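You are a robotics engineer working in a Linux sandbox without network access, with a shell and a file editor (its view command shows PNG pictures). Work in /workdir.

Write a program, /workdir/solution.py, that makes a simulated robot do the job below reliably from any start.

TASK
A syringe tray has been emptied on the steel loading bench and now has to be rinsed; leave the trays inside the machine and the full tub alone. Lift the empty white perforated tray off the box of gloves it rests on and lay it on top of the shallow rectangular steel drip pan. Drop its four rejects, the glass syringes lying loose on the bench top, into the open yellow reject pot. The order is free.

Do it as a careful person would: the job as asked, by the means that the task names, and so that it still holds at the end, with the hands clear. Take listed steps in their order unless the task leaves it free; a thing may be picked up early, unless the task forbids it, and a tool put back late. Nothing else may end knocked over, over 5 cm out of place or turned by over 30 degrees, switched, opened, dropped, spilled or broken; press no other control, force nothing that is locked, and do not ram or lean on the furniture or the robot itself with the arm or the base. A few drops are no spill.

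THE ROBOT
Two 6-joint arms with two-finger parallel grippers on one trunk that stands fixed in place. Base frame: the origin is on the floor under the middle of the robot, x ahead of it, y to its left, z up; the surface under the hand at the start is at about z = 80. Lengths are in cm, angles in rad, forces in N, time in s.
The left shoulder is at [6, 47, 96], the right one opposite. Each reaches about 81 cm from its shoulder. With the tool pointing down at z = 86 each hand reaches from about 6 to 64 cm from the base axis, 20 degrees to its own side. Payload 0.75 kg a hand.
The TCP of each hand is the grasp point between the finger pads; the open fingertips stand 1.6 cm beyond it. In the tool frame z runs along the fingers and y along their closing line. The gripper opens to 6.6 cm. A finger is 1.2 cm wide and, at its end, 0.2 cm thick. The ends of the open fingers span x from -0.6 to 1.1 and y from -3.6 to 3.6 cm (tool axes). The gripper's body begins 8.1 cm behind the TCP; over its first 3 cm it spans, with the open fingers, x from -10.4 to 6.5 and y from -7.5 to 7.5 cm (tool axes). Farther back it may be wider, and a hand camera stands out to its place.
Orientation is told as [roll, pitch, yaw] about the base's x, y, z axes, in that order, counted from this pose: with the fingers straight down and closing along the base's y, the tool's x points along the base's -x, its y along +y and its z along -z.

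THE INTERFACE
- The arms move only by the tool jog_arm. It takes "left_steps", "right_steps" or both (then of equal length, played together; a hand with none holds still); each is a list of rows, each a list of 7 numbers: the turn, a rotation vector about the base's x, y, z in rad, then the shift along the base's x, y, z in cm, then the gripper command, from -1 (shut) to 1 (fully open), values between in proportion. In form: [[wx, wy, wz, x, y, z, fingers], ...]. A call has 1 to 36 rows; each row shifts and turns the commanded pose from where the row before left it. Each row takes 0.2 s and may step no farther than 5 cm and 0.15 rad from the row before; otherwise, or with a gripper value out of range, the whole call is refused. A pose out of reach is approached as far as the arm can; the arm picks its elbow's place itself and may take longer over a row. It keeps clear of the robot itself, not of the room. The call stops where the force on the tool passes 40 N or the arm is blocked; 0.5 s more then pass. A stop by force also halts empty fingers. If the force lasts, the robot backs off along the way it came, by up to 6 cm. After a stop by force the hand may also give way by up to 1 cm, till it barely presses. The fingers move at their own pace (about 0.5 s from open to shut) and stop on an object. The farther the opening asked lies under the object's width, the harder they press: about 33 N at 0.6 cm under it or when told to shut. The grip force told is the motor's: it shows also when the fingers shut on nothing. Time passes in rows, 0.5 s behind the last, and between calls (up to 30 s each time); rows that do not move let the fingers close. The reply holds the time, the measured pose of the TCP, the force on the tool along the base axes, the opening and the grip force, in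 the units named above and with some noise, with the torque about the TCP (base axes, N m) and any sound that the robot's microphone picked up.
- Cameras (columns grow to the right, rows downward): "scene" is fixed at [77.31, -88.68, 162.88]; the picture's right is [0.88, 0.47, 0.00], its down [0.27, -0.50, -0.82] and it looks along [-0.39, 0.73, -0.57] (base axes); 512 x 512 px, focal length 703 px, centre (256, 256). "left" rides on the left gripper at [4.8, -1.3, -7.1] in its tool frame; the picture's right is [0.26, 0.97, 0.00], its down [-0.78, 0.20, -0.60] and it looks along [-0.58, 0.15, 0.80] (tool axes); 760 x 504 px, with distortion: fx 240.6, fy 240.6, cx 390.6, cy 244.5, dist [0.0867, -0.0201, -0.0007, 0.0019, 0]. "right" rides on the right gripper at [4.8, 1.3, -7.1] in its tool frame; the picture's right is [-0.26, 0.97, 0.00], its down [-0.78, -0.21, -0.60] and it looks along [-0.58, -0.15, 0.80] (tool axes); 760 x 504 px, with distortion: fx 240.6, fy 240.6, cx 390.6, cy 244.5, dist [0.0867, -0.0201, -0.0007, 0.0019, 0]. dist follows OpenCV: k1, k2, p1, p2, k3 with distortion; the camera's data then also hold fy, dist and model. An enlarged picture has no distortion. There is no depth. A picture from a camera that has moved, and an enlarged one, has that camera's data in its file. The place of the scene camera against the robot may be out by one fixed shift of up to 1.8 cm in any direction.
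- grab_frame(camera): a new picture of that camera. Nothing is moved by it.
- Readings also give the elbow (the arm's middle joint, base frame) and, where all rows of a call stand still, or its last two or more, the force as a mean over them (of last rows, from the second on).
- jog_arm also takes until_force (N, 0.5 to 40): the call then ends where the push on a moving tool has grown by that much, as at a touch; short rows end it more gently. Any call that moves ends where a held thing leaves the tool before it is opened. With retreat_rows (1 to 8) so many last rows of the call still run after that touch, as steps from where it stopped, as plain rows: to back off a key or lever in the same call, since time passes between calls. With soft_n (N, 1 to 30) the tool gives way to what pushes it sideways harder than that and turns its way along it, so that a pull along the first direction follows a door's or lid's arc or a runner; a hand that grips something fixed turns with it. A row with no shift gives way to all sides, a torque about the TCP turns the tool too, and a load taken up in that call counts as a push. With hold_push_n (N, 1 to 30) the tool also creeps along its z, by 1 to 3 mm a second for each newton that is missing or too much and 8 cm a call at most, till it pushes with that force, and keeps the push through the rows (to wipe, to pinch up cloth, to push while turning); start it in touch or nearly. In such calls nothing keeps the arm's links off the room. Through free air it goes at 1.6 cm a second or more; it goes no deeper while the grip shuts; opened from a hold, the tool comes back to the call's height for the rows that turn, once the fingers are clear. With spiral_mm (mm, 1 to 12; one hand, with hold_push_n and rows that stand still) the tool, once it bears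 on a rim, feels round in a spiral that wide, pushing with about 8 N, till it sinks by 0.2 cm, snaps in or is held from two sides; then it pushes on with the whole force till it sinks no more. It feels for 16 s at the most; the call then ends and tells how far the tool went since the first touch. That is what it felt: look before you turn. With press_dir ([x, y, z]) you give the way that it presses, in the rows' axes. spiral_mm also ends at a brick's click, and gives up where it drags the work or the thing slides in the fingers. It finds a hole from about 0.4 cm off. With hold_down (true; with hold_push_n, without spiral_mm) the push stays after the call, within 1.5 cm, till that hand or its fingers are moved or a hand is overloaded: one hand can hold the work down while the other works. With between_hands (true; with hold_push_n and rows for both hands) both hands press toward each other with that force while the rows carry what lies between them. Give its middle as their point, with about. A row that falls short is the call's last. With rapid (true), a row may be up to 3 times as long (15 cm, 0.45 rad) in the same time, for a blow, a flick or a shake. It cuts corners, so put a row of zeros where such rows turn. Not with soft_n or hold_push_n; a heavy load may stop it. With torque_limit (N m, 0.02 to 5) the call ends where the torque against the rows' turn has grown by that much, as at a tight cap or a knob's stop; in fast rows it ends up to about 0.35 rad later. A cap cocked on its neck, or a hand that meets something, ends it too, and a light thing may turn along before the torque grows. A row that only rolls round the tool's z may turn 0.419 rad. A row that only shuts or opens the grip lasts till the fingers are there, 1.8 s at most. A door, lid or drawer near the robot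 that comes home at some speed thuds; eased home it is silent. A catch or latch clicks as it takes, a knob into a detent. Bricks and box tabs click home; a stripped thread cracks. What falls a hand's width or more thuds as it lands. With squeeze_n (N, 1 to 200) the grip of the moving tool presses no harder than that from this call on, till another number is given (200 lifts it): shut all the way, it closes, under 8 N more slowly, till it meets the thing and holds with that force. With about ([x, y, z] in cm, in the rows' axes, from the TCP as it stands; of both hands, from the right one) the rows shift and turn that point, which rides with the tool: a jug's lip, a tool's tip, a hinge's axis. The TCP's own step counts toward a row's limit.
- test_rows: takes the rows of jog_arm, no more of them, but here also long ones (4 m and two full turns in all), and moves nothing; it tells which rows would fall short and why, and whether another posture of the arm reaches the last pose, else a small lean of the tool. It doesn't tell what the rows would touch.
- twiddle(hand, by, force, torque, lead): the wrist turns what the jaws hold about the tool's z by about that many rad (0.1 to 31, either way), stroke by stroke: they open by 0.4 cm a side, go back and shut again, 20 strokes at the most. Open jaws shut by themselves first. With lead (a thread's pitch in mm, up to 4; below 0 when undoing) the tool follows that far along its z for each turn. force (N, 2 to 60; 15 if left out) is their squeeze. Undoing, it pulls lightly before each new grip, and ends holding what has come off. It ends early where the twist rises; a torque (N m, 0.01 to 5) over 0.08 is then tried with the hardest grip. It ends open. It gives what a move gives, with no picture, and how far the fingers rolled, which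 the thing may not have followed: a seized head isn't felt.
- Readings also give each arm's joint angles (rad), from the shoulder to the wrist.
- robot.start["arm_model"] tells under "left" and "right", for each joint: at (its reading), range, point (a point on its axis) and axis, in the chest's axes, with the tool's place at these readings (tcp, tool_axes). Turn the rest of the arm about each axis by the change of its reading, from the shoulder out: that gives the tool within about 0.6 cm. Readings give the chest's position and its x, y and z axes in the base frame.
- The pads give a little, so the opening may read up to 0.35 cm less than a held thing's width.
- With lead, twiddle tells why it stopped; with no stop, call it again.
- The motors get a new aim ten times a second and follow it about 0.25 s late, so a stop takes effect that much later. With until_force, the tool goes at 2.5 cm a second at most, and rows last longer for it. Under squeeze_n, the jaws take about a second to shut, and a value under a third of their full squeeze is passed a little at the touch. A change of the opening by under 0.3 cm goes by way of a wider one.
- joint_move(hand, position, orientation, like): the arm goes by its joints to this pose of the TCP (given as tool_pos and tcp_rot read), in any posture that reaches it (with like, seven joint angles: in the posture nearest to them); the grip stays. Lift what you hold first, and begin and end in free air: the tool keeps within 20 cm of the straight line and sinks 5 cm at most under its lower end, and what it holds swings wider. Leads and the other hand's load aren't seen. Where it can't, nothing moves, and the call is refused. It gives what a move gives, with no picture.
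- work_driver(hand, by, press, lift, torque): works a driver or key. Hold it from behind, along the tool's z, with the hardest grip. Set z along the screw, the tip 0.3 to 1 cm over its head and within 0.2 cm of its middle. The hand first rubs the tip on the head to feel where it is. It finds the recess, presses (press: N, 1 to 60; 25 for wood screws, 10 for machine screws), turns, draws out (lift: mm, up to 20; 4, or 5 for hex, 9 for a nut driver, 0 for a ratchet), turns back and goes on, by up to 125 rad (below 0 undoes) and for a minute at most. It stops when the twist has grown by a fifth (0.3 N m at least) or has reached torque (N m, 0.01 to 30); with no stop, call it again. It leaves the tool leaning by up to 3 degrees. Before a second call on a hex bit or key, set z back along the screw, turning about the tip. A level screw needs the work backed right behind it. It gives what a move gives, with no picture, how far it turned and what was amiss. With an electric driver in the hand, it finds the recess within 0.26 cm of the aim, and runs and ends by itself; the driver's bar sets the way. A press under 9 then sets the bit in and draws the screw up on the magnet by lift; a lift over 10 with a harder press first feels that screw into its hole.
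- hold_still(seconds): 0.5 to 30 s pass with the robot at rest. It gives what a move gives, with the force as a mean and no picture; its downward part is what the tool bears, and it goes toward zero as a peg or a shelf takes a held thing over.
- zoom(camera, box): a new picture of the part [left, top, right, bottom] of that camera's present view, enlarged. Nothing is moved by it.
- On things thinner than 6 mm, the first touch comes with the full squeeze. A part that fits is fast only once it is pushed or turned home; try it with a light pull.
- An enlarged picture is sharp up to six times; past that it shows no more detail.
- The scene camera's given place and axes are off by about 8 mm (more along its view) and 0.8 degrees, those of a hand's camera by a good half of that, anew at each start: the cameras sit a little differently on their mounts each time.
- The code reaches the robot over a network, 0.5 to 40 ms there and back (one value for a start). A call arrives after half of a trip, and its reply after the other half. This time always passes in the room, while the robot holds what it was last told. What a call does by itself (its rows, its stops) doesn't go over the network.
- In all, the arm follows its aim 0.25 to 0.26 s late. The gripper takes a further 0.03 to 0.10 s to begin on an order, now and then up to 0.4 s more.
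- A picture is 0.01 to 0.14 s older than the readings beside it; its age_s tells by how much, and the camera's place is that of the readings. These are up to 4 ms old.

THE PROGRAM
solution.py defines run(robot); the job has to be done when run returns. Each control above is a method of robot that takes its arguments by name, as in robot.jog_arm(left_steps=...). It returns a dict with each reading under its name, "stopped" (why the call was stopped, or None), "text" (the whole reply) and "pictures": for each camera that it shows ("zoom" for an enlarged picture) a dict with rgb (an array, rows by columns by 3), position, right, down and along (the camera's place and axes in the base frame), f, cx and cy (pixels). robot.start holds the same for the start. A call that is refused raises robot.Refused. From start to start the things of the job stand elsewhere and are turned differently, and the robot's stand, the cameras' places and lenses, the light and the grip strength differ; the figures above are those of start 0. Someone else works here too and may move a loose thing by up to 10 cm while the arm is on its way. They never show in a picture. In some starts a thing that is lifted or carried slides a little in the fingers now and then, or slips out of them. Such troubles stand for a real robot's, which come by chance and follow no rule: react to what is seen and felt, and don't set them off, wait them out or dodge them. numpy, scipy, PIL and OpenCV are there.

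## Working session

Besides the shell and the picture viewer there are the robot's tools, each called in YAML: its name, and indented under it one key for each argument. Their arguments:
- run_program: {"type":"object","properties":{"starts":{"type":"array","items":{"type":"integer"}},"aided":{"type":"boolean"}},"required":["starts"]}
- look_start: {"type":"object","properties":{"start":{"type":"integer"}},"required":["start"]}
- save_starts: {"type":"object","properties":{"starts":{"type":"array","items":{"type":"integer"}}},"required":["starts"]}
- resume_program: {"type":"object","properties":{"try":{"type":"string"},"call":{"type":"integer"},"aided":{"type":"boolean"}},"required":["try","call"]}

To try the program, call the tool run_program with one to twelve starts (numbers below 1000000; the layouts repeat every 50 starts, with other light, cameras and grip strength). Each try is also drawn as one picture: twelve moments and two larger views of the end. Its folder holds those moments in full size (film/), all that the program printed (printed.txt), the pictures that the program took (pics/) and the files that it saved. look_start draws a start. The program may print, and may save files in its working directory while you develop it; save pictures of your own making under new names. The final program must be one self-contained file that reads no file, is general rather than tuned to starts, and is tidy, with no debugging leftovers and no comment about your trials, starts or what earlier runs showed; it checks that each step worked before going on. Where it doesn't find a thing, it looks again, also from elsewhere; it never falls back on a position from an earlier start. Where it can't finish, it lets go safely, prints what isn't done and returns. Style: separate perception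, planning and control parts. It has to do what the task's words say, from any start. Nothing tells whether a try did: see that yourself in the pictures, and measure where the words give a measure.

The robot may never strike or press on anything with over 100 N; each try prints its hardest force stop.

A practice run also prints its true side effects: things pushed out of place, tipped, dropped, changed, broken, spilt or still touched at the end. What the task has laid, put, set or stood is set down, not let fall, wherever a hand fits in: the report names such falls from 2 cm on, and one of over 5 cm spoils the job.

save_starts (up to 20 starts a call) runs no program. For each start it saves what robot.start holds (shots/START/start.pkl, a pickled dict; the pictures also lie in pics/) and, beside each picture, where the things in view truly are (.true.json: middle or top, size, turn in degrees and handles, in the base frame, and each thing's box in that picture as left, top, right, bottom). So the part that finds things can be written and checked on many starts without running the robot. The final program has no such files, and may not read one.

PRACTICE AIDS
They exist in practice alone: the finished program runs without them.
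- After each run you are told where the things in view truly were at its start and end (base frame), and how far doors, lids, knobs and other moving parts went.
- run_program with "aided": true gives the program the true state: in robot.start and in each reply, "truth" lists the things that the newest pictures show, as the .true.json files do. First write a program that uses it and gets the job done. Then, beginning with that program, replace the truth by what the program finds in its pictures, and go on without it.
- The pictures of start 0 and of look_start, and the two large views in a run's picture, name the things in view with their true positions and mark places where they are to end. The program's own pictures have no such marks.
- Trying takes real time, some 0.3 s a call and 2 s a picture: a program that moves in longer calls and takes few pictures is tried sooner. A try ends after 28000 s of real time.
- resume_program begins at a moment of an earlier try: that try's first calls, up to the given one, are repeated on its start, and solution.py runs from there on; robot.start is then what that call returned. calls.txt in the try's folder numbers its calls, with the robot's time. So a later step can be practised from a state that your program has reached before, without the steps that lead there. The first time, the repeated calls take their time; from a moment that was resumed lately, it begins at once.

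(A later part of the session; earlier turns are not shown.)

```bash
cd /workdir/dev; cat src/a_geom.py src/b_cam.py src/c_tray.py
```

```text
import itertools

import cv2
import numpy as np
from scipy.optimize import least_squares, minimize
from scipy.spatial import cKDTree
from scipy.spatial.transform import Rotation

# Lengths are in cm and angles in rad. A pose is a 4 x 4 matrix in the base frame.
BENCH_Z = 80.0
BOX_HALF, BOX_HEIGHT = np.array([10.75, 6.1]), 6.6
PAN_HALF, PAN_HEIGHT = np.array([8.5, 10.0]), 2.8
POT_RADIUS, POT_FOOT_RADIUS, POT_HEIGHT = 5.4, 4.35, 11.7
TRAY_HALF, TRAY_FLANGE, TRAY_HEIGHT = np.array([10.6, 12.0]), np.array([1.17, 1.75]), 1.9
HOLE_GRID, HOLE_PITCH = np.array([16, 20]), np.array([1.16, 1.01])
SYRINGE_LENGTH, SYRINGE_Z = 7.6, BENCH_Z + 0.45
STAND_EDGE = np.array([17.0, 83.5])
FINGER_TIP = 1.6
FULL_OPENING = 6.6
HOVER, HOVER_OPENING, DROP_OPENING = 6.0, 5.6, 2.2
PINCH_DEPTH, PINCH_DIP = 4.9, np.radians(12)
LAYING_TILT, RELEASE_DIP = np.radians(11), np.radians(26)
WRIST_DOWN, WRIST_UP = np.eye(6)[4], -np.eye(6)[4]
PARKED = np.array([-0.3, -0.4, 2.2, 0.0, 0.0, 0.0])
ALL_THINGS = ("bench", "stand", "pot", "pan", "box", "tray")
BESIDE_TRAY = ALL_THINGS[:-1]
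REJECTS = 4
WORK_CENTRE, WORK_HALF = np.array([48.0, 0.0]), np.array([32.0, 48.0])
HANDOVER_XY, HANDOVER_Z = np.array([50.0, 0.0]), BENCH_Z + 24
EMPTY_WIDTH = 0.25
UP = np.array([0.0, 0.0, 1.0])
TOOL_DOWN = np.diag([-1.0, 1.0, -1.0])


# --------------------------------------------------------------------------- geometry

def turn(vector):
    return Rotation.from_rotvec(np.asarray(vector, float)).as_matrix()


def turn_vector(matrix):
    return Rotation.from_matrix(matrix).as_rotvec()


def make_pose(position, axes=np.eye(3)):
    pose = np.eye(4)
    pose[:3, :3], pose[:3, 3] = axes, position
    return pose


def flat_pose(xy, z, yaw=0.0):
    return make_pose([xy[0], xy[1], z], turn(yaw * UP))


def shifted(pose, shift):
    return make_pose(pose[:3, 3] + shift, pose[:3, :3])


def turned_about(pose, point, vector):
    axes = turn(vector)
    return make_pose(point - axes @ point, axes) @ pose


def transform(pose, points):
    return np.asarray(points, float) @ pose[:3, :3].T + pose[:3, 3]


def inverse(pose):
    return np.linalg.inv(pose)


def length(vector):
    return np.linalg.norm(vector, axis=-1)


def heading(azimuth):
    return np.array([np.cos(azimuth), np.sin(azimuth), 0.0])


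def azimuth_of(vector):
    return np.arctan2(vector[1], vector[0])


def wrap(angle, period=2 * np.pi):
    return (angle + period / 2) % period - period / 2


def tilt_of(pose):
    return np.arccos(np.clip(pose[2, 2], -1, 1))


def levelling(normal):
    """The smallest rotation that turns a normal upright."""
    axis = np.cross(normal, UP)
    return turn(axis * np.arctan2(length(axis), normal[2]) / max(length(axis), 1e-9))


def tool_axes(azimuth, dip, roll=0.0):
    """Tool pointing along azimuth, dip under the horizon; at roll 0 its fingers close level."""
    return turn(azimuth * UP) @ turn([0, dip - np.pi / 2, 0]) @ TOOL_DOWN @ turn(roll * UP)


def pose_gap(start, end):
    """The shift and the rotation vector that lead from one pose to another."""
    return end[:3, 3] - start[:3, 3], turn_vector(end[:3, :3] @ start[:3, :3].T)


def nudged(pose, shift, rotation):
    """A pose shifted, and turned about its own origin."""
    return make_pose(pose[:3, 3] + shift, turn(rotation) @ pose[:3, :3])


# --------------------------------------------------------------------------- perception

class Camera:
    """A picture with the pose and the lens of the camera that took it."""

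    def __init__(self, picture):
        self.rgb = np.asarray(picture["rgb"])[..., :3].astype(np.float32)
        u, _, vt = np.linalg.svd(np.array([picture[k] for k in ("right", "down", "along")], float).T)
        self.pose = make_pose(picture["position"], u @ vt)
        self.focal = np.array([picture["f"], picture.get("fy", picture["f"])], float)
        self.centre = np.array([picture["cx"], picture["cy"]], float)
        self.dist = np.array(picture.get("dist", np.zeros(5)), float)
        self.size = np.array(self.rgb.shape[1::-1])

    def project(self, points):
        """Pixels of points; those behind or far beside the camera get a negative column."""
        local = transform(inverse(self.pose), points)
        depth = np.maximum(local[..., 2], 1e-3)
        x, y = local[..., 0] / depth, local[..., 1] / depth
        beside = x * x + y * y > 3.5
        x, y = np.where(beside, 0, x), np.where(beside, 0, y)
        r2 = x * x + y * y
        k1, k2, p1, p2, k3 = self.dist
        gain = 1 + r2 * (k1 + r2 * (k2 + r2 * k3))
        pixels = np.stack([x * gain + 2 * p1 * x * y + p2 * (r2 + 2 * x * x),
                           y * gain + 2 * p2 * x * y + p1 * (r2 + 2 * y * y)], -1) * self.focal + self.centre
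        return np.where(beside[..., None], -1e4, pixels)

    def rays(self, pixels):
        """Unit sight lines through pixels, in the base frame."""
        flat = cv2.undistortPoints(((pixels - self.centre) / self.focal)[:, None], np.eye(3), self.dist)[:, 0]
        rays = np.c_[flat, np.ones(len(flat))] @ self.pose[:3, :3].T
        return rays / length(rays)[:, None]

    def sees(self, points):
        pixels = self.project(points)
        return np.all((pixels >= 1) & (pixels <= self.size - 2), axis=-1)

    def sample(self, points, image=None):
        """Values of the picture (or of an image of its size) at a 2-D array of points."""
        pixels = (self.project(points) - 0.5).astype(np.float32)
        return cv2.remap(self.rgb if image is None else image, pixels, None, cv2.INTER_LINEAR,
                         borderMode=cv2.BORDER_REPLICATE)


class PlanView:
    """A picture redrawn on the x-y plane of a pose, at `scale` pixels a cm."""

    def __init__(self, camera, plane, half, scale):
        self.plane, self.scale = plane, scale
        self.half = np.broadcast_to(np.asarray(half, float), 2)
        x, y = np.meshgrid(*[np.arange(-h, h, 1 / scale) for h in self.half])
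        self.points = transform(plane, np.stack([x, y, np.zeros_like(x)], -1))
        self.rgb = camera.sample(self.points)
        self.seen = camera.sees(self.points)
        self.grey = self.rgb.mean(axis=2)

    def blur(self, image, sigma):
        return cv2.GaussianBlur(image, (0, 0), sigma * self.scale)

    def local(self, pixels):
        return np.asarray(pixels, float) / self.scale - self.half

    def world(self, local):
        local = np.atleast_2d(local)
        return transform(self.plane, np.c_[local, np.zeros(len(local))])

    def read(self, image, local):
        pixels = ((np.asarray(local) + self.half) * self.scale).astype(np.float32)
        return cv2.remap(image, pixels.reshape(1, -1, 2), None, cv2.INTER_LINEAR)[0]


def peaks(score, radius, least):
    """Local maxima of an image as (column, row), to a fraction of a pixel, strongest first."""
    top = (score >= cv2.dilate(score, np.ones((2 * radius + 1,) * 2, np.uint8))) & (score > least)
    row, col = np.nonzero(top[1:-1, 1:-1])
    order = np.argsort(-score[row + 1, col + 1])
    row, col = row[order] + 1, col[order] + 1

    def offset(before, after):
        return 0.5 * (after - before) / np.maximum(2 * score[row, col] - before - after, 1e-9)

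    return np.c_[col + offset(score[row, col - 1], score[row, col + 1]),
                 row + offset(score[row - 1, col], score[row + 1, col])]


def tray_holes():
    """Grid numbers of the tray's holes: every other node of the grid."""
    nodes = np.indices(HOLE_GRID).reshape(2, -1).T
    return nodes[nodes.sum(axis=1) % 2 == 1]


def hole_places(numbers):
    return np.c_[(numbers - (HOLE_GRID - 1) / 2) * HOLE_PITCH, np.zeros(len(numbers))]


def hole_contrast(view):
    """How much darker each place of a plan view is than the ring around it."""
    core, ring = view.blur(view.grey, 0.25), view.blur(view.grey, 0.6)
    return np.where(view.seen, (ring - core) / (ring + 30), 0).astype(np.float32)


def grow_lattice(spots, seed, tree):
    """Numbers the spots that continue the staggered grid around a seed; None if there is none."""
    distance, near = tree.query(spots[seed], 5)
    if distance[1] < 1.0 or distance[4] > 2.1:
        return None
    arms = spots[near[1:]] - spots[seed]
    order = np.argsort(np.arctan2(arms[:, 1], arms[:, 0]))
    if length(arms[order[:2]] + arms[order[2:]]).max() > 0.2:
        return None
    members = np.r_[seed, near[1:][order]]
    numbers = np.array([[0, 0], [1, 1], [-1, 1], [-1, -1], [1, -1]], float)
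    for _ in range(12):
        if len(members) < 15:
            affine = np.linalg.lstsq(np.c_[spots[members], np.ones(len(members))], numbers, rcond=None)[0]
            mapping = np.vstack([affine.T, [0, 0, 1]])
        else:
            mapping = cv2.findHomography(spots[members], numbers)[0]
        if mapping is None:
            return None
        mapped = cv2.perspectiveTransform(spots[None], mapping)[0]
        diagonal = np.array([[1, 1], [1, -1]])
        nodes = np.round(mapped @ diagonal / 2) @ diagonal
        good = (length(mapped - nodes) < 0.22) & (cKDTree(numbers).query(nodes)[0] < 3.2)
        if good.sum() < 5:
            return None
        members, numbers = np.nonzero(good)[0], nodes[good]
    return members, numbers


def fit_grid_pose(camera, model, seen, plane):
    """Pose of flat model points, given where their sight lines cross a nearby plane."""
    local = transform(inverse(plane), seen)[:, :2]
    a, b = model[:, :2] - model[:, :2].mean(axis=0), local - local.mean(axis=0)
    yaw = np.arctan2((a[:, 0] * b[:, 1] - a[:, 1] * b[:, 0]).sum(), (a * b).sum())
    start = plane @ flat_pose(local.mean(axis=0) - (turn(yaw * UP) @ model.mean(axis=0))[:2], 0, yaw)
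    eye, to_plane = transform(inverse(plane), camera.pose[:3, 3]), inverse(plane) @ start

    def misfit(step):
        rays = transform(to_plane @ make_pose(step[:3], turn(step[3:])), model) - eye
        return (eye[:2] - rays[:, :2] * eye[2] / rays[:, 2:] - local).ravel()

    fit = least_squares(misfit, np.zeros(6), loss="cauchy", f_scale=0.03, x_scale=[1, 1, 1, 0.1, 0.1, 0.1])
    return start @ make_pose(fit.x[:3], turn(fit.x[3:])), np.median(length(fit.fun.reshape(-1, 2)))


def locate_grid(camera, view, spots, numbers):
    """Pose of the tray's top face from a numbered patch of its holes."""
    fits = []
    for nodes in (numbers, numbers @ np.array([[0, 1], [-1, 0]])):
        nodes = nodes - nodes[np.argmin(length(nodes - nodes.mean(axis=0)))] + [7, 10]
        pose, misfit = fit_grid_pose(camera, hole_places(nodes), view.world(spots), view.plane)
        fits.append((tilt_of(inverse(view.plane) @ pose) + 3 * misfit, pose))
    patch = min(fits, key=lambda fit: fit[0])[1]
    view = PlanView(camera, patch, 24, 8)
    contrast = hole_contrast(view)
    holes = hole_places(tray_holes())[:, :2]
    bright = view.blur(view.grey, 0.25) > 0.75 * np.percentile(view.read(view.grey, holes + [HOLE_PITCH[0], 0]), 75)
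    evidence = np.where(bright & view.seen & (contrast < 0.04), -0.1, np.clip(contrast, 0, 0.15)).astype(np.float32)
    shifts = [np.array([i, j]) * HOLE_PITCH for i in range(-7, 8) for j in range(-9, 10) if (i + j) % 2 == 0]
    shift = max(shifts, key=lambda s: view.read(evidence, holes + s).sum())
    pose = patch @ flat_pose(shift, 0)
    spots = view.local(peaks(contrast, 4, 0.07))
    distance, nearest = cKDTree(holes + shift).query(spots)
    good = distance < 0.25
    if good.sum() < 30 or view.read(evidence, holes + shift).sum() < 3:
        return None
    pose, misfit = fit_grid_pose(camera, hole_places(tray_holes())[nearest[good]], view.world(spots[good]), pose)
    return (pose, good.sum()) if misfit < 0.08 else None


def find_tray(camera, guess, half=20):
    """Pose of the tray's top face (y along its length), sought about the plane of a guess."""
    if transform(inverse(guess), camera.pose[:3, 3])[2] < 1.5:
        return None
    view = PlanView(camera, guess, half, 8)
    spots = view.local(peaks(hole_contrast(view), 4, 0.07))
    if len(spots) < 30:
        return None
    tree, tried = cKDTree(spots), np.zeros(len(spots), bool)
    for seed in np.argsort(length(spots)):
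        lattice = None if tried[seed] else grow_lattice(spots, seed, tree)
        if lattice is None or len(lattice[0]) < 25:
            continue
        tried[lattice[0]] = True
        found = locate_grid(camera, view, spots[lattice[0]], lattice[1])
        if found is not None:
            pose = found[0]
            return pose @ flat_pose([0, 0], 0, np.pi * (pose[:3, 0] @ guess[:3, 0] < 0))
    return None
```

```bash
cd /workdir/dev; cat src/d_syringe.py src/e_pot.py src/f_pan.py src/k_kin.py src/l_room.py
```

```text
def green_excess(view):
    """How much greener each place of a plan view is than the surface around it."""
    red, green, blue = np.log(view.blur(view.rgb, 0.12) + 25).transpose(2, 0, 1)
    excess = []
    for ratio, weight in ((green - red, 1), (green - blue, 2)):
        coded = np.clip(128 + 250 * ratio, 0, 255).astype(np.uint8)
        around = (cv2.medianBlur(coded, 2 * int(2 * view.scale) + 1).astype(np.float32) - 128) / 250
        excess.append(weight * (ratio - around))
    return np.where(view.seen, np.clip(np.minimum(*excess), -0.03, 0.2), 0).astype(np.float32)


def strip(along, across):
    """A grid of points over a rectangle, given as two ranges."""
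    return np.stack(np.meshgrid(np.arange(along[0], along[1] + 0.01, 0.2),
                                np.arange(across[0], across[1] + 0.01, 0.1)), -1).reshape(-1, 2)


def syringe_evidence(view, green, shade, place):
    """Greenness of the barrel and darkness of the cap for a syringe at (x, y, yaw towards its cap)."""
    def mean(image, along, across):
        return view.read(image, strip(along, across) @ turn(place[2] * UP)[:2, :2].T + place[:2]).mean()

    def ridge(image, along):
        return mean(image, along, (-0.3, 0.3)) - (mean(image, along, (0.7, 1.0)) + mean(image, along, (-1.0, -0.7))) / 2

    cap = ridge(shade, (2.4, 3.6)) - 0.5 * ridge(shade, (4.1, 4.5)) - 0.5 * ridge(shade, (1.2, 1.8))
    return ridge(green, (-3.6, 1.8)), cap


def barrel_spots(view, green):
    """Places and directions where the plan view shows a thin green bar."""
    reach = int(3 * view.scale)
    x, y = np.meshgrid(*[np.arange(-reach, reach + 1) / view.scale] * 2)
    yaws, scores = np.arange(0, np.pi, np.pi / 24), []
    for yaw in yaws:
        along, across = x * np.cos(yaw) + y * np.sin(yaw), y * np.cos(yaw) - x * np.sin(yaw)
        halves = []
        for half in (np.abs(along - 1.3) < 1.3, np.abs(along + 1.3) < 1.3):
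            core, *sides = [(half & (np.abs(across - c) < w)).astype(np.float32) for c, w in ((0, 0.35), (0.95, 0.25), (-0.95, 0.25))]
            halves += [cv2.filter2D(green, -1, core / core.sum() - side / side.sum()) for side in sides]
        scores.append(np.min(halves, axis=0))
    best = np.argmax(scores, axis=0)
    spots = peaks(np.max(scores, axis=0), int(0.7 * view.scale), 0.02)[:16]
    return [np.r_[view.local(spot), yaws[best[int(round(spot[1])), int(round(spot[0]))]]] for spot in spots]


def find_syringes(camera, centre, half):
    """Poses of the syringes lying on the bench around a centre; x points from the middle to the cap."""
    view = PlanView(camera, flat_pose(centre, SYRINGE_Z), half, 8)
    green = green_excess(view)
    shade = np.where(view.seen, -np.log(view.blur(view.grey, 0.12) + 25), -5).astype(np.float32)
    shade = np.minimum(shade, np.median(shade[view.seen]) + 0.7) if view.seen.any() else shade

    def cost(place):
        barrel, cap = syringe_evidence(view, green, shade, place)
        return -barrel - 0.15 * cap

    found = []
    for x, y, yaw in barrel_spots(view, green):
        starts = [np.r_[[x, y] + slide * heading(way)[:2], way] for way in (yaw, yaw + np.pi) for slide in (0, 0.5, 1, 1.5, 2)]
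        start = min(starts, key=cost)
        place = minimize(cost, start, method="Nelder-Mead", options=dict(
            initial_simplex=start + np.vstack([np.zeros(3), np.diag([0.25, 0.25, 0.08])]), xatol=0.02, fatol=1e-3)).x
        barrel, cap = syringe_evidence(view, green, shade, place)
        pose = flat_pose(view.world(place[:2])[0], SYRINGE_Z, place[2])
        if 0.022 < barrel < 0.1 and cap > 0.15 and all(length(pose[:3, 3] - other[:3, 3]) > 0.8 for other in found):
            found.append(pose)
            print('      syr', pose[:2, 3], round(np.degrees(place[2])), round(float(barrel), 3), round(float(cap), 2))  #dbg
    return found


def yellow_outline(camera):
    """Pixels on the outline of the largest patch of strong yellow; None if there is none."""
    red, green, blue = cv2.GaussianBlur(camera.rgb, (0, 0), 0.8).transpose(2, 0, 1)
    yellow = (green - blue > 0.45 * (green + 20)) & (green > 0.55 * red) & (green < 1.1 * red)
    mask = cv2.morphologyEx(yellow.astype(np.uint8), cv2.MORPH_OPEN, np.ones((3, 3), np.uint8))
    outlines = cv2.findContours(mask, cv2.RETR_EXTERNAL, cv2.CHAIN_APPROX_NONE)[0]
    largest = max(outlines, key=cv2.contourArea, default=None)
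    return None if largest is None or cv2.contourArea(largest) < 400 else largest[:, 0] + 0.5


def find_pot(camera, play=0.0):
    """Pose of the pot's rim, fitted to its silhouette; play (cm) is the doubt about the camera's height."""
    outline = yellow_outline(camera)
    if outline is None:
        return None
    eye, rays = camera.pose[:3, 3], camera.rays(outline)
    sight = rays.mean(axis=0) / length(rays.mean(axis=0))
    facing = levelling(sight)
    around = np.array([heading(angle) for angle in np.linspace(0, 2 * np.pi, 72, endpoint=False)])
    model = np.vstack([around * POT_RADIUS, around * POT_FOOT_RADIUS - POT_HEIGHT * UP])

    def extent(lines):
        lines = lines @ facing.T
        return (lines / np.maximum(lines[:, 2:], 1e-3)) @ around.T

    def pose_at(step):
        return make_pose([step[0], step[1], BENCH_Z + POT_HEIGHT + play * step[2]], turn(0.05 * play * np.r_[step[3:], 0]))

    def overhang(step):
        rim = pose_at(step)
        return (extent(transform(rim, model) - eye).max(axis=0) - seen) * length(rim[:3, 3] - eye)

    def misfit(step):
        # Something in front of the pot can only make its silhouette smaller.
        gaps = overhang(step)
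        return np.r_[np.where(gaps > 0, 0.3 * np.tanh(gaps / 0.3), gaps), 0.3 * step[2:]]

    seen = extent(rays).max(axis=0)
    if sight[2] > -0.1:
        return None
    starts = [eye + sight * (BENCH_Z + height - eye[2]) / sight[2] for height in (3, 7, 11)]
    fit = min((least_squares(misfit, np.r_[start[:2], 0, 0, 0]) for start in starts), key=lambda fit: fit.cost)
    gaps = overhang(fit.x)
    if np.mean(np.abs(gaps) < 0.3) < 0.45 or gaps.min() < -0.8:
        return None
    return make_pose(pose_at(fit.x)[:3, 3])


def pan_sides(count):
    """Points along the four sides of the pan's rim, and the outward normal at each."""
    normals = np.array([[1, 0], [0, 1], [-1, 0], [0, -1]], float)[:, None]
    along = np.linspace(-0.85, 0.85, count)[None, :, None] * normals[..., ::-1]
    return (normals + along) * PAN_HALF, np.broadcast_to(normals, along.shape)


def in_sight(camera, view, tray):
    """Which places of a plan view are in the picture and not behind the tray."""
    if tray is None:
        return view.seen
    eye, places = transform(inverse(tray), camera.pose[:3, 3]), transform(inverse(tray), view.points)
    share = (eye[2] + TRAY_HEIGHT / 2) / (eye[2] - places[..., 2:])
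    crossing = eye[:2] + share * (places[..., :2] - eye[:2])
    return view.seen & ~(np.all(np.abs(crossing) < TRAY_HALF + 1, axis=-1) & (share[..., 0] > 0))


def search_pan(camera, centre, half, tray):
    """Rough pose of the pan's rim: where a rectangle of dark walls stands out from the bench."""
    scale, border, levels = 2, 16, []
    for height in (PAN_HEIGHT / 2, PAN_HEIGHT, 0):
        view = PlanView(camera, flat_pose(centre, BENCH_Z + height), np.asarray(half) + border, 3 * scale)
        level = np.where(in_sight(camera, view, tray), np.log(view.blur(view.grey, 0.25) + 20), np.nan)
        levels.append(level[::3, ::3])

    def around(level, offset):
        col, row = np.round((offset + border) * scale).astype(int)
        return level[row:row + len(level) - 2 * border * scale, col:col + level.shape[1] - 2 * border * scale]

    best = (-np.inf,)
    for yaw in np.arange(0, np.pi, np.pi / 45):
        sides = []
        for points, normals in zip(*[part @ turn(yaw * UP)[:2, :2].T for part in pan_sides(8)]):
            steps = [np.maximum(around(levels[1], p + 0.8 * n), around(levels[2], p + 1.2 * n)) - around(levels[0], p - 0.3 * n)
                     for p, n in zip(points, normals)]
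            sides.append(np.nan_to_num(np.clip(steps, -0.2, 0.4)).mean(axis=0))
        score = np.mean(sides, axis=0)
        row, col = np.unravel_index(np.argmax(score), score.shape)
        if score[row, col] > best[0]:
            best = score[row, col], flat_pose(centre[:2] + np.array([col, row]) / scale - half, BENCH_Z + PAN_HEIGHT, yaw)
    return best


def fit_pan(camera, rough, tray):
    """Pose of the pan's rim fitted to the edges near a rough pose, and how much of each side shows an edge."""
    view = PlanView(camera, rough, 14, 10)
    level = np.log(view.grey + 20)
    points, normals = pan_sides(24)
    edges = []
    for axis, sigma in ((1, (0.8, 4)), (0, (4, 0.8))):
        slope = np.abs(np.gradient(cv2.GaussianBlur(level, (0, 0), sigma[0], sigmaY=sigma[1]), axis=axis)) * view.scale
        edges.append((view.blur(np.minimum(slope, 0.8) / 0.8, 0.12) * in_sight(camera, view, tray)).astype(np.float32))

    def support(place):
        moved = points @ turn(place[2] * UP)[:2, :2].T + place[:2]
        return np.array([view.read(edges[side % 2], moved[side]).mean() for side in range(4)])

    shifts = np.arange(-1.5, 1.6, 0.25)
    start = max(([x, y, yaw] for x in shifts for y in shifts for yaw in np.arange(-0.09, 0.1, 0.03)),
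                key=lambda place: support(np.array(place)).sum())
    place = minimize(lambda place: -support(place).sum(), start, method="Nelder-Mead", options=dict(
        initial_simplex=start + np.vstack([np.zeros(3), np.diag([0.15, 0.15, 0.015])]), xatol=0.01, fatol=1e-3)).x
    return rough @ flat_pose(place[:2], 0, place[2]), support(place)


def find_pan(camera, centre, half, tray=None):
    """Pose of the pan's rim (y along its length) within a rectangle of bench; None unless three sides show."""
    contrast, rough = search_pan(camera, centre, half, tray)
    if contrast < 0.18:
        return None
    pose, support = fit_pan(camera, rough, tray)
    return pose if np.sort(support)[1] > 0.3 and support.mean() > 0.45 else None


# --------------------------------------------------------------------------- planning

class Kinematics:
    """Closed-form kinematics of one arm, elbow up, with its sizes taken from the arm model."""

    STRAIGHT = np.array([[0.0, 0.0, 1.0], [0.0, 1.0, 0.0], [-1.0, 0.0, 0.0]])
    JOINTS = [0, 1, 3, 4, 5, 6]
    LEAST_FOLD = 0.55

    def __init__(self, model, chest):
        points, tcp = np.array(model["point"], float), np.array(model["tcp"], float)
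        self.shoulder = chest + points[1]
        upper_arm, forearm = points[3] - points[1], points[5] - points[3]
        self.upper_arm, self.forearm, self.hand = length(upper_arm), length(forearm), length(tcp - points[5])
        ahead = np.cross(model["axis"][1], UP)
        self.crank = np.arctan2(upper_arm @ ahead, upper_arm[2]) - model["at"][1]
        mirror = np.sign(model["axis"][0][2])
        self.signs = np.array([mirror, 1, 1, mirror, 1, mirror])
        self.limits = np.array(model["range"], float)[self.JOINTS]
        self.limits[2, 0] = max(self.limits[2, 0], self.crank + self.LEAST_FOLD)

    def frames(self, joints):
        """Elbow point, wrist point and tool pose."""
        waist, lift, elbow, twist, bend, roll = joints * self.signs
        plane = turn(waist * UP)
        elbow_at = self.shoulder + plane @ turn([0, lift + self.crank, 0]) @ (self.upper_arm * UP)
        forearm = plane @ turn([0, lift + elbow - np.pi / 2, 0]) @ turn([twist, 0, 0])
        wrist_at = elbow_at + self.forearm * forearm[:, 0]
        axes = forearm @ turn([0, bend, 0]) @ turn([roll, 0, 0]) @ self.STRAIGHT
        return elbow_at, wrist_at, make_pose(wrist_at + self.hand * axes[:, 2], axes)

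    def pose(self, joints):
        return self.frames(joints)[2]

    def postures(self, pose):
        """The joint angles that give a tool pose, with the wrist bent either way; stops not heeded."""
        wrist = pose[:3, 3] - self.hand * pose[:3, 2] - self.shoulder
        span, a, b = length(wrist), self.upper_arm, self.forearm
        if not abs(a - b) + 5 < span < a + b:
            return []
        waist = azimuth_of(wrist)
        lean = np.arccos(wrist[2] / span) - np.arccos((a * a + span * span - b * b) / (2 * a * span))
        fold = np.arccos((span * span - a * a - b * b) / (2 * a * b))
        rest = (turn(waist * UP) @ turn([0, lean + fold - np.pi / 2, 0])).T @ pose[:3, :3] @ self.STRAIGHT.T
        bend = np.arccos(np.clip(rest[0, 0], -1, 1))
        twist, roll = np.arctan2(rest[1, 0], -rest[2, 0]), np.arctan2(rest[0, 1], rest[0, 2])
        return [np.r_[waist, lean - self.crank, fold + self.crank, wrist_joints] * self.signs
                for wrist_joints in ([twist, bend, roll], [wrap(twist + np.pi), -bend, wrap(roll + np.pi)])]

    def slack(self, joints):
        """How far the nearest joint is from its stop."""
        return min((joints - self.limits[:, 0]).min(), (self.limits[:, 1] - joints).min())

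    def solve(self, pose, like, slack=0.0):
        """The posture for a pose with the wrist bent as in `like`; None if the joints do not allow it."""
        options = self.postures(pose)
        joints = options[int(like[4] < 0)] if options else None
        return joints if options and self.slack(joints) >= slack else None

    def trace(self, poses, like, slack=0.0):
        """Postures along a chain of nearby poses; None if one is out of reach or the wrist would whirl."""
        chain = []
        for pose in poses:
            joints = self.solve(pose, like, slack)
            if joints is None or (chain and np.abs(joints - chain[-1]).max() > 1.0):
                return None
            chain.append(joints)
        return chain


def block_points(x, y, z):
    """Points over the faces of a block given by three ranges."""
    ticks = [np.linspace(low, high, int((high - low) / 1.5) + 2) for low, high in (x, y, z)]
    grid = np.stack(np.meshgrid(*ticks), -1).reshape(-1, 3)
    return grid[np.any([np.isin(grid[:, i], ticks[i][[0, -1]]) for i in range(3)], axis=0)]


def finger_points(opening):
    """Points over both fingers, in the tool frame; a finger widens and thickens from its tip."""
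    points = []
    for back in np.arange(0, 9.7, 0.8):
        share = min(back / 7.3, 1)
        for x in np.linspace(-0.3 - share, 0.75 + 2.35 * share, 3):
            points += [[x, side * (opening / 2 + thickness), FINGER_TIP - back]
                       for side in (-1, 1) for thickness in (0, 0.2 + 2.2 * share)]
    return np.array(points)


GRIPPER_BODY = np.vstack([block_points((-2, 2.5), (-7.5, 7.5), (-11.2, -8.1)),
                          block_points((-3, 3), (-3, 3), (-16, -11.2)),
                          block_points((-10.4, -6), (-2.2, 2.2), (-14, -9)),
                          block_points((4, 6.5), (-2.5, 2.5), (-9, -6.8))])
TRAY_BODY = block_points(TRAY_HALF[0] * np.array([-1, 1]), TRAY_HALF[1] * np.array([-1, 1]), (-TRAY_HEIGHT, 0))
SYRINGE_BODY = block_points(SYRINGE_LENGTH / 2 * np.array([-1, 1]), (-0.4, 0.4), (-0.4, 0.4))


def block_distance(points, top, half, height):
    """Signed distance from points to a block, given the pose of its top face."""
    local = np.abs(transform(inverse(top), points) + height / 2 * UP) - np.r_[half, height / 2]
    return length(np.maximum(local, 0)) + np.minimum(local.max(axis=1), 0)


class Layout:
    """Where the things stand, each as the pose of its top face, and how near something comes to them."""

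    def __init__(self, tray=None, box=None, pan=None, pot=None):
        self.tray, self.box, self.pan, self.pot = tray, box, pan, pot

    def distance(self, name, points):
        if name == "bench":
            return points[:, 2] - BENCH_Z
        if name == "stand":
            return length(np.maximum(points[:, ::2] - STAND_EDGE, 0))
        top = getattr(self, name.split()[0])
        if top is None:
            return np.full(len(points), np.inf)
        if name in ("pot", "pot wall"):
            local = transform(inverse(top), points)
            outside = length(local[:, :2]) - POT_RADIUS
            if name == "pot wall":
                outside = np.abs(outside + 0.3) - 0.3
            return np.hypot(np.maximum(outside, 0), np.maximum(local[:, 2], 0))
        sizes = {"tray": (TRAY_HALF, TRAY_HEIGHT), "box": (BOX_HALF, BOX_HEIGHT), "pan": (PAN_HALF, PAN_HEIGHT)}
        return block_distance(points, top, *sizes[name])

    def clearance(self, points, names):
        return min(self.distance(name, points).min() for name in names)

    def arm_clearance(self, kinematics, joints, names):
        """Least distance of the gripper's body, the wrist and the forearm from the named things."""
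        elbow, wrist, tool = kinematics.frames(joints)
        knuckle = wrist + np.outer(np.linspace(-2, 3, 3), tool[:3, 2])
        return min(self.clearance(transform(tool, GRIPPER_BODY), names), self.clearance(knuckle, names) - 4.2,
                   self.clearance(np.linspace(wrist, elbow, 9), names) - 3.2)
```

```bash
cd /workdir/dev; cat src/m_plan.py src/n_trayplan.py src/p_arm.py
```

```text
def steps_between(start, end, size):
    """Evenly spaced joint angles after start up to end, no joint turning by more than size a step."""
    return list(np.linspace(start, end, int(np.abs(end - start).max() / size) + 2)[1:])


def plan_route(kinematics, layout, start, end, load, names):
    """Postures from one to another, with the arm raised at the shoulder as far as it takes to pass the things."""
    def clearance(joints):
        return min(layout.arm_clearance(kinematics, joints, names),
                   layout.clearance(transform(kinematics.pose(joints), load), names))

    enough, routes = min(3.5, clearance(start) - 0.3, clearance(end) - 0.3), []
    for hops in sorted(((a, b) for a in (0, 0.12, 0.25, 0.4) for b in (0, 0.12, 0.25, 0.4)), key=sum):
        corners = [start, start - hops[0] * np.eye(6)[1], end - hops[1] * np.eye(6)[1], end]
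        route = [joints for a, b in zip(corners, corners[1:]) if np.any(a != b) for joints in steps_between(a, b, 0.06)]
        routes.append((min(map(clearance, route), default=enough), route))
        if routes[-1][0] >= enough:
            break
    return max(routes, key=lambda option: option[0])[1]


def backed(pose, distance):
    """A tool pose drawn back along its fingers."""
    return shifted(pose, -distance * pose[:3, 2])


def syringe_grasp(syringe, style):
    """Tool pose with the fingertips on the bench around a syringe's barrel."""
    flip, pitch, lean, swivel = style
    axes = syringe[:3, :3] @ turn([lean, 0, 0]) @ turn([0, pitch, 0]) @ turn((flip + swivel) * UP) @ TOOL_DOWN
    tips = transform(syringe, [-0.3, 0, 0]) + axes[:, 2] * (SYRINGE_Z - BENCH_Z) / -axes[2, 2]
    return make_pose(tips - axes @ [0.25, 0, FINGER_TIP], axes)


def plan_syringe_grasp(kinematics, layout, syringe, others, styles=None):
    """The cost, style and opening of the best way to take a syringe; None if the arm has none."""
    names, options = ("pot", "pan", "box", "tray", "stand"), []
    styles = styles or itertools.product((0, np.pi), np.radians([0, -15, 15, -30, 30]),
                                         np.radians([0, -8, 8, -16, 16]), np.radians([0, -15, 15]))
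    for style in styles:
        grasp = syringe_grasp(syringe, style)
        chain = kinematics.trace([grasp, backed(grasp, HOVER)], WRIST_DOWN, 0.05)
        if chain is None or abs(chain[0][5]) > 2.7:
            continue
        effort = np.abs(style[1:]) @ [1.5, 5, 3] + 0.2 * abs(chain[0][5])
        room = min([layout.arm_clearance(kinematics, joints, names) for joints in chain]
                   + [layout.clearance(transform(backed(grasp, HOVER), finger_points(HOVER_OPENING)), names) + 0.5])
        for opening in (3.2, 2.2):
            fingers = transform(grasp, finger_points(opening))
            gap = min([layout.clearance(fingers, names)]
                      + [cKDTree(transform(other, SYRINGE_BODY)).query(fingers)[0].min() for other in others])
            if room > 0.3:
                options.append((effort + 1.2 * max(0, 2.8 - room) + 2 * max(0, 1.0 - gap) + 0.3 * (opening < 3), style, opening))
    return min(options, key=lambda option: option[0], default=None)


def drop_poses(pot, held, style):
    """Tool poses to view the pot, to wait over it and to let go of a syringe in its mouth."""
    azimuth, dip, height = style
    axes = tool_axes(azimuth, dip)
    release = make_pose(pot[:3, 3] + height * UP - axes @ held[:3, 3], axes)
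    above = shifted(release, max(2.0 + SYRINGE_LENGTH / 2 * abs(axes[2] @ held[:3, 0]) - height, 1) * UP)
    return backed(above, 6), above, release


def plan_drop(kinematics, layout, held):
    """The cost and style of the best way to bring a held syringe into the pot; None if it is out of reach."""
    radial, options = azimuth_of(layout.pot[:3, 3] - kinematics.shoulder), []
    for swing, dip in itertools.product(np.radians([0, -20, 20]), np.radians([80, 70, 60, 50, 42, 35])):
        for height in np.arange(-4, 3.1, 0.5):
            style = (radial + swing, dip, height)
            poses = drop_poses(layout.pot, held, style)
            chain = kinematics.trace(poses, WRIST_DOWN, 0.03)
            if chain is None or min(joints[4] for joints in chain) < 0.15:
                continue
            room = min(layout.arm_clearance(kinematics, chain[2], ("pot", "box", "tray")),
                       layout.clearance(transform(poses[2], finger_points(DROP_OPENING)), ["pot wall"]))
            if room > 1.7:
                spare = layout.clearance(transform(poses[2] @ held, SYRINGE_BODY), ["pot wall"])
                options.append((0.3 * height + 2 * max(0, 1.8 - spare) + abs(swing), style))
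                break
    return min(options, key=lambda option: option[0], default=None)


def plan_relay(giver, taker, layout, syringe, style, others):
    """Where one arm can set a syringe down so that the other can take it from there; None if there is no room."""
    options = []
    for x, y in itertools.product((2, 5), range(-8, 9, 4)):
        spot = make_pose([syringe[0, 3] + x, y, SYRINGE_Z], syringe[:3, :3])
        body = transform(spot, SYRINGE_BODY)
        room = min([layout.clearance(body, ("pot", "pan", "box", "tray"))]
                   + [cKDTree(transform(other, SYRINGE_BODY)).query(body)[0].min() for other in others])
        plans = [plan_syringe_grasp(arm, layout, spot, others, styles) for arm, styles in ((giver, [style]), (taker, None))
                 ] if room > 2 else [None]
        if None not in plans:
            options.append((plans[0][0] + plans[1][0], spot))
    return min(options, key=lambda option: option[0], default=(0, None))[1]


def lookouts(side):
    """Tool poses from which a hand's camera overlooks the bench, the stretch before the robot first."""
    sign = 1 if side == "left" else -1
    return [make_pose([x, sign * y, BENCH_Z + height], tool_axes(0, np.radians(dip)))
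            for x, y, height, dip in ((26, 10, 24, 95), (26, 26, 24, 95), (40, 10, 27, 90), (42, 28, 27, 90))]


def tray_grasp(tray, side, dip=0.0, back=0.0, up=0.0):
    """Tool pose that pinches the tray's near corner on a hand's own side, or one back and up from it."""
    sign = 1 if side == "left" else -1
    corner = np.r_[TRAY_HALF * [-1, sign], 0]
    inward = -corner / length(corner)
    place = corner + (PINCH_DEPTH - FINGER_TIP - back) * inward + (up - TRAY_HEIGHT / 2) * UP
    return tray @ make_pose(place, tool_axes(azimuth_of(inward), dip, -sign * np.pi / 2))


def held_tray(tool, side):
    """Pose of the tray that a hand holds by its corner."""
    return tool @ inverse(tray_grasp(np.eye(4), side))


def comfortable(chain):
    """Whether postures keep well away from a stretched elbow and a straight wrist."""
    return chain is not None and all(joints[2] > 1.1 and joints[4] < -0.25 for joints in chain)


def laying_poses(pan, side, rest):
    """Tool poses that lay the tray at rest: far edge on the pan's rim, near edge let down, fingers drawn out."""
    flat = tray_grasp(rest, side)
    inward = heading(azimuth_of(flat[:3, 2]))
    across = np.cross(UP, inward)
    rim = transform(pan, np.c_[pan_sides(25)[0].reshape(-1, 2), np.zeros(100)])
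    under = np.all(np.abs(transform(inverse(rest), rim)[:, :2]) < TRAY_HALF - TRAY_FLANGE + 0.3, axis=1)
    touch = turned_about(flat, rim[np.argmax(rim @ inward + 100 * under)], LAYING_TILT * across)
    # The tray's corner rides down on the lower finger, which pitches about it as the grip opens.
    corner = transform(flat, [0, 0, FINGER_TIP - PINCH_DEPTH]) - TRAY_HEIGHT / 2 * UP
    release = turned_about(shifted(flat, (FULL_OPENING - TRAY_HEIGHT) / 2 * UP), corner, RELEASE_DIP * across)
    release = shifted(release, -0.2 * UP)
    return touch, release, shifted(release, -8 * inward)


def pinch_poses(layout, side):
    """Tool poses to view the resting tray, to stand before its corner and to have the corner between the fingers."""
    if layout.tray[2, 3] > BENCH_Z + BOX_HEIGHT:
        return [tray_grasp(layout.tray, side, PINCH_DIP, back, up) for back, up in ((8, 7.5), (7.5, 0), (0, 0))]
    _, release, clear = laying_poses(layout.pan, side, layout.tray)
    return tray_grasp(layout.tray, side, RELEASE_DIP, 8, 7.5), clear, release


def plan_pinch(kinematics, layout, side):
    """The cost of taking the resting tray with an arm; None if it cannot."""
    poses = pinch_poses(layout, side)
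    chain = kinematics.trace([*poses, tray_grasp(shifted(layout.tray, 15 * UP), side)], WRIST_UP, 0.02)
    if chain is None:
        return None
    fingers = np.vstack([transform(pose, finger_points(FULL_OPENING)) for pose in poses])
    room = min(layout.arm_clearance(kinematics, joints, ("stand", "pot", "pan", "box")) for joints in chain)
    gap = layout.clearance(fingers, ("pot", "pan", "box"))
    print('      pinch', side, round(room, 1), round(gap, 1), comfortable(chain))  #dbg
    return max(0, 4 - room) + 3 * (not comfortable(chain)) if room > 1 and gap > 0.3 else None


def plan_laying(kinematics, layout, side):
    """The cost and the resting pose of the best way for an arm to lay the tray on the pan; None if it has none."""
    names, options = ("pot", "box", "stand"), []
    for yaw, offset in itertools.product(np.radians(np.arange(-60, 61, 4)), (0, 0.8, 1.6)):
        rest = flat_pose(layout.pan[:3, 3], layout.pan[2, 3] + TRAY_HEIGHT, yaw)
        rest = shifted(rest, -offset * tray_grasp(rest, side)[:3, 2])
        touch, release, clear = laying_poses(layout.pan, side, rest)
        chain = kinematics.trace([shifted(touch, 10 * UP), touch, release, clear], WRIST_UP, 0.03)
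        gap = layout.clearance(transform(release, finger_points(FULL_OPENING)), ("pan", "box"))
        if chain is None or gap < 0.5:
            continue
        outline = transform(rest, TRAY_BODY)
        room = min(layout.arm_clearance(kinematics, joints, names) for joints in chain[1:])
        margin = layout.clearance(outline, ("pot", "box"))
        cramp = max(max(0, 0.35 + joints[4]) + max(0, joints[2] - 2.5) for joints in chain)
        # The tubs stand behind the pan, so the less the tray juts out that way the better.
        jut = outline[:, 0].max() - layout.pan[0, 3] - TRAY_HALF[0]
        skew = abs(wrap(yaw - azimuth_of(layout.pan[:3, 0]), np.pi / 2))
        if room > 1 and margin > 0.2:
            options.append((0.5 * offset + 0.25 * jut + skew + max(0, 4 - room) + max(0, 2 - margin)
                            + 2 * max(0, 1.4 - gap) + 5 * cramp, rest))
    return min(options, key=lambda option: option[0], default=None)


def plan_tray_pick(arms, layout, penalties):
    """The side that is to take the resting tray, so that it or the other can lay it; None if there is none."""
    pinches = {side: plan_pinch(kinematics, layout, side) for side, kinematics in arms.items()}
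    layings = {side: plan_laying(kinematics, layout, side) for side, kinematics in arms.items()}
    options = [(pinches[a] + penalties[a] + layings[b][0] + (a != b), a)
               for a in arms for b in arms if pinches[a] is not None and layings[b] is not None]
    return min(options, default=(0, None))[1]


# --------------------------------------------------------------------------- control

class Setback(Exception):
    """A step did not work out; the text tells how."""


class Arm:
    """One arm with its gripper and camera. Poses are its readings, put right by the error last measured."""

    def __init__(self, robot, side, readings):
        self.robot, self.side, self.readings = robot, side, readings
        self.kinematics = Kinematics(robot.start["arm_model"][side], np.array(robot.start["chest position"]))
        self.opening = FULL_OPENING
        self.forget_error()

    @property
    def read_pose(self):
        axes = Rotation.from_euler("xyz", self.readings[f"{self.side}_tcp_rot"]).as_matrix() @ TOOL_DOWN
        return make_pose(self.readings[f"{self.side}_tool_pos"], axes)

    @property
    def pose(self):
        return nudged(self.read_pose, *self.error)

    @property
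    def joints(self):
        return np.array(self.readings[f"{self.side}_joint angles"])[Kinematics.JOINTS]

    @property
    def width(self):
        return self.readings[f"{self.side}_gripper_width"]

    @property
    def gripping(self):
        return self.opening == 0

    def forget_error(self):
        self.error = np.zeros(3), np.zeros(3)

    def learn_pose(self, true_pose):
        self.error = pose_gap(self.read_pose, true_pose)

    def as_read(self, pose):
        return nudged(pose, -self.error[0], -self.error[1])

    def look(self):
        camera = Camera(self.robot.grab_frame(camera=self.side)["pictures"][self.side])
        camera.pose = self.pose @ inverse(self.read_pose) @ camera.pose
        return camera

    def jog(self, moves, **options):
        """Plays (rotation, shift, opening) rows; raises a Setback where the arm is stopped or falls short."""
        for first in range(0, len(moves), 36):
            batch = moves[first:first + 36]
            rows = [[*map(float, rotation), *map(float, shift), float(2 * opening / FULL_OPENING - 1)]
                    for rotation, shift, opening in batch]
            reply = self.robot.jog_arm(**{f"{self.side}_steps": rows}, **options)
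            self.readings.update(reply)
            self.opening = batch[-1][2]
            trace_call(self, reply, len(rows), options)  #dbg
            if reply["stopped"] or "out of reach" in reply["text"]:
                raise Setback(f"the {self.side} arm was held up: {reply['stopped'] or 'out of reach'}")

    def follow(self, poses, pace=2.0, openings=None, **options):
        """Moves through poses in straight lines, at about `pace` cm a row."""
        moves, last = [], self.pose
        for pose, opening in zip(poses, [self.opening] * len(poses) if openings is None else openings):
            shift, rotation = pose_gap(last, pose)
            count = int(max(length(shift), 30 * length(rotation)) / pace) + 1
            moves += [(rotation / count, shift / count, opening)] * count
            last = pose
        self.jog(moves + [(np.zeros(3), np.zeros(3), moves[-1][2])], **options)

    def settle(self, pose, tolerance=0.25, pace=1.5):
        """Moves to a pose and takes up what the soft joints leave over."""
        for _ in range(4):
            shift, rotation = pose_gap(self.pose, pose)
            if length(shift) < tolerance and length(rotation) < 0.12 * tolerance:
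                break
            self.follow([pose], pace)

    def grip(self, opening, rows=3, **options):
        self.jog([(np.zeros(3), np.zeros(3), opening)] * rows, **options)

    def rise_to(self, height):
        """Raises the arm at the shoulder until the tool is at a height."""
        joints, poses = self.joints, []
        while self.kinematics.pose(joints)[2, 3] < height and len(poses) < 15:
            joints = joints - 0.04 * np.eye(6)[1]
            poses.append(nudged(self.kinematics.pose(joints), *self.error))
        if poses:
            self.follow(poses, 2.5)

    def travel_to(self, goal, layout, names, load=None, pace=4.0):
        """Moves by the joints to a posture, over the named things."""
        points = finger_points(self.opening) if load is None else np.vstack([finger_points(self.opening), load])
        route = plan_route(self.kinematics, layout, self.joints, goal, points, names) or [goal]
        self.follow([nudged(self.kinematics.pose(joints), *self.error) for joints in route], pace)

    def travel(self, pose, layout, names, load=None, pace=4.0):
        """Moves to a pose over the named things, keeping the way that the wrist is bent."""
        goal = self.kinematics.solve(self.as_read(pose), self.joints, -0.1)
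        if goal is None:
            raise Setback(f"the {self.side} arm cannot reach {np.round(pose[:3, 3])}")
        self.travel_to(goal, layout, names, load, pace)

    def park(self, layout, wrist=None):
        """Moves out to the arm's own side; there the wrist is bent over the other way if that is asked for."""
        self.forget_error()
        bent = WRIST_DOWN if self.joints[4] > 0 else WRIST_UP
        if np.abs(PARKED + 0.5 * bent - self.joints).max() > 0.2:
            self.travel_to(PARKED + 0.5 * bent, layout, ALL_THINGS)
        if wrist is not None and wrist[4] * self.joints[4] < 0:
            goal, like = PARKED + 0.5 * wrist, np.zeros(7)
            like[Kinematics.JOINTS] = goal
            pose = self.kinematics.pose(goal)
            angles = Rotation.from_matrix(pose[:3, :3] @ TOOL_DOWN).as_euler("xyz")
            self.readings.update(self.robot.joint_move(hand=self.side, position=pose[:3, 3].tolist(),
                                                       orientation=angles.tolist(), like=like.tolist()))
            trace_call(self, self.readings, 0, "joint_move")  #dbg
```

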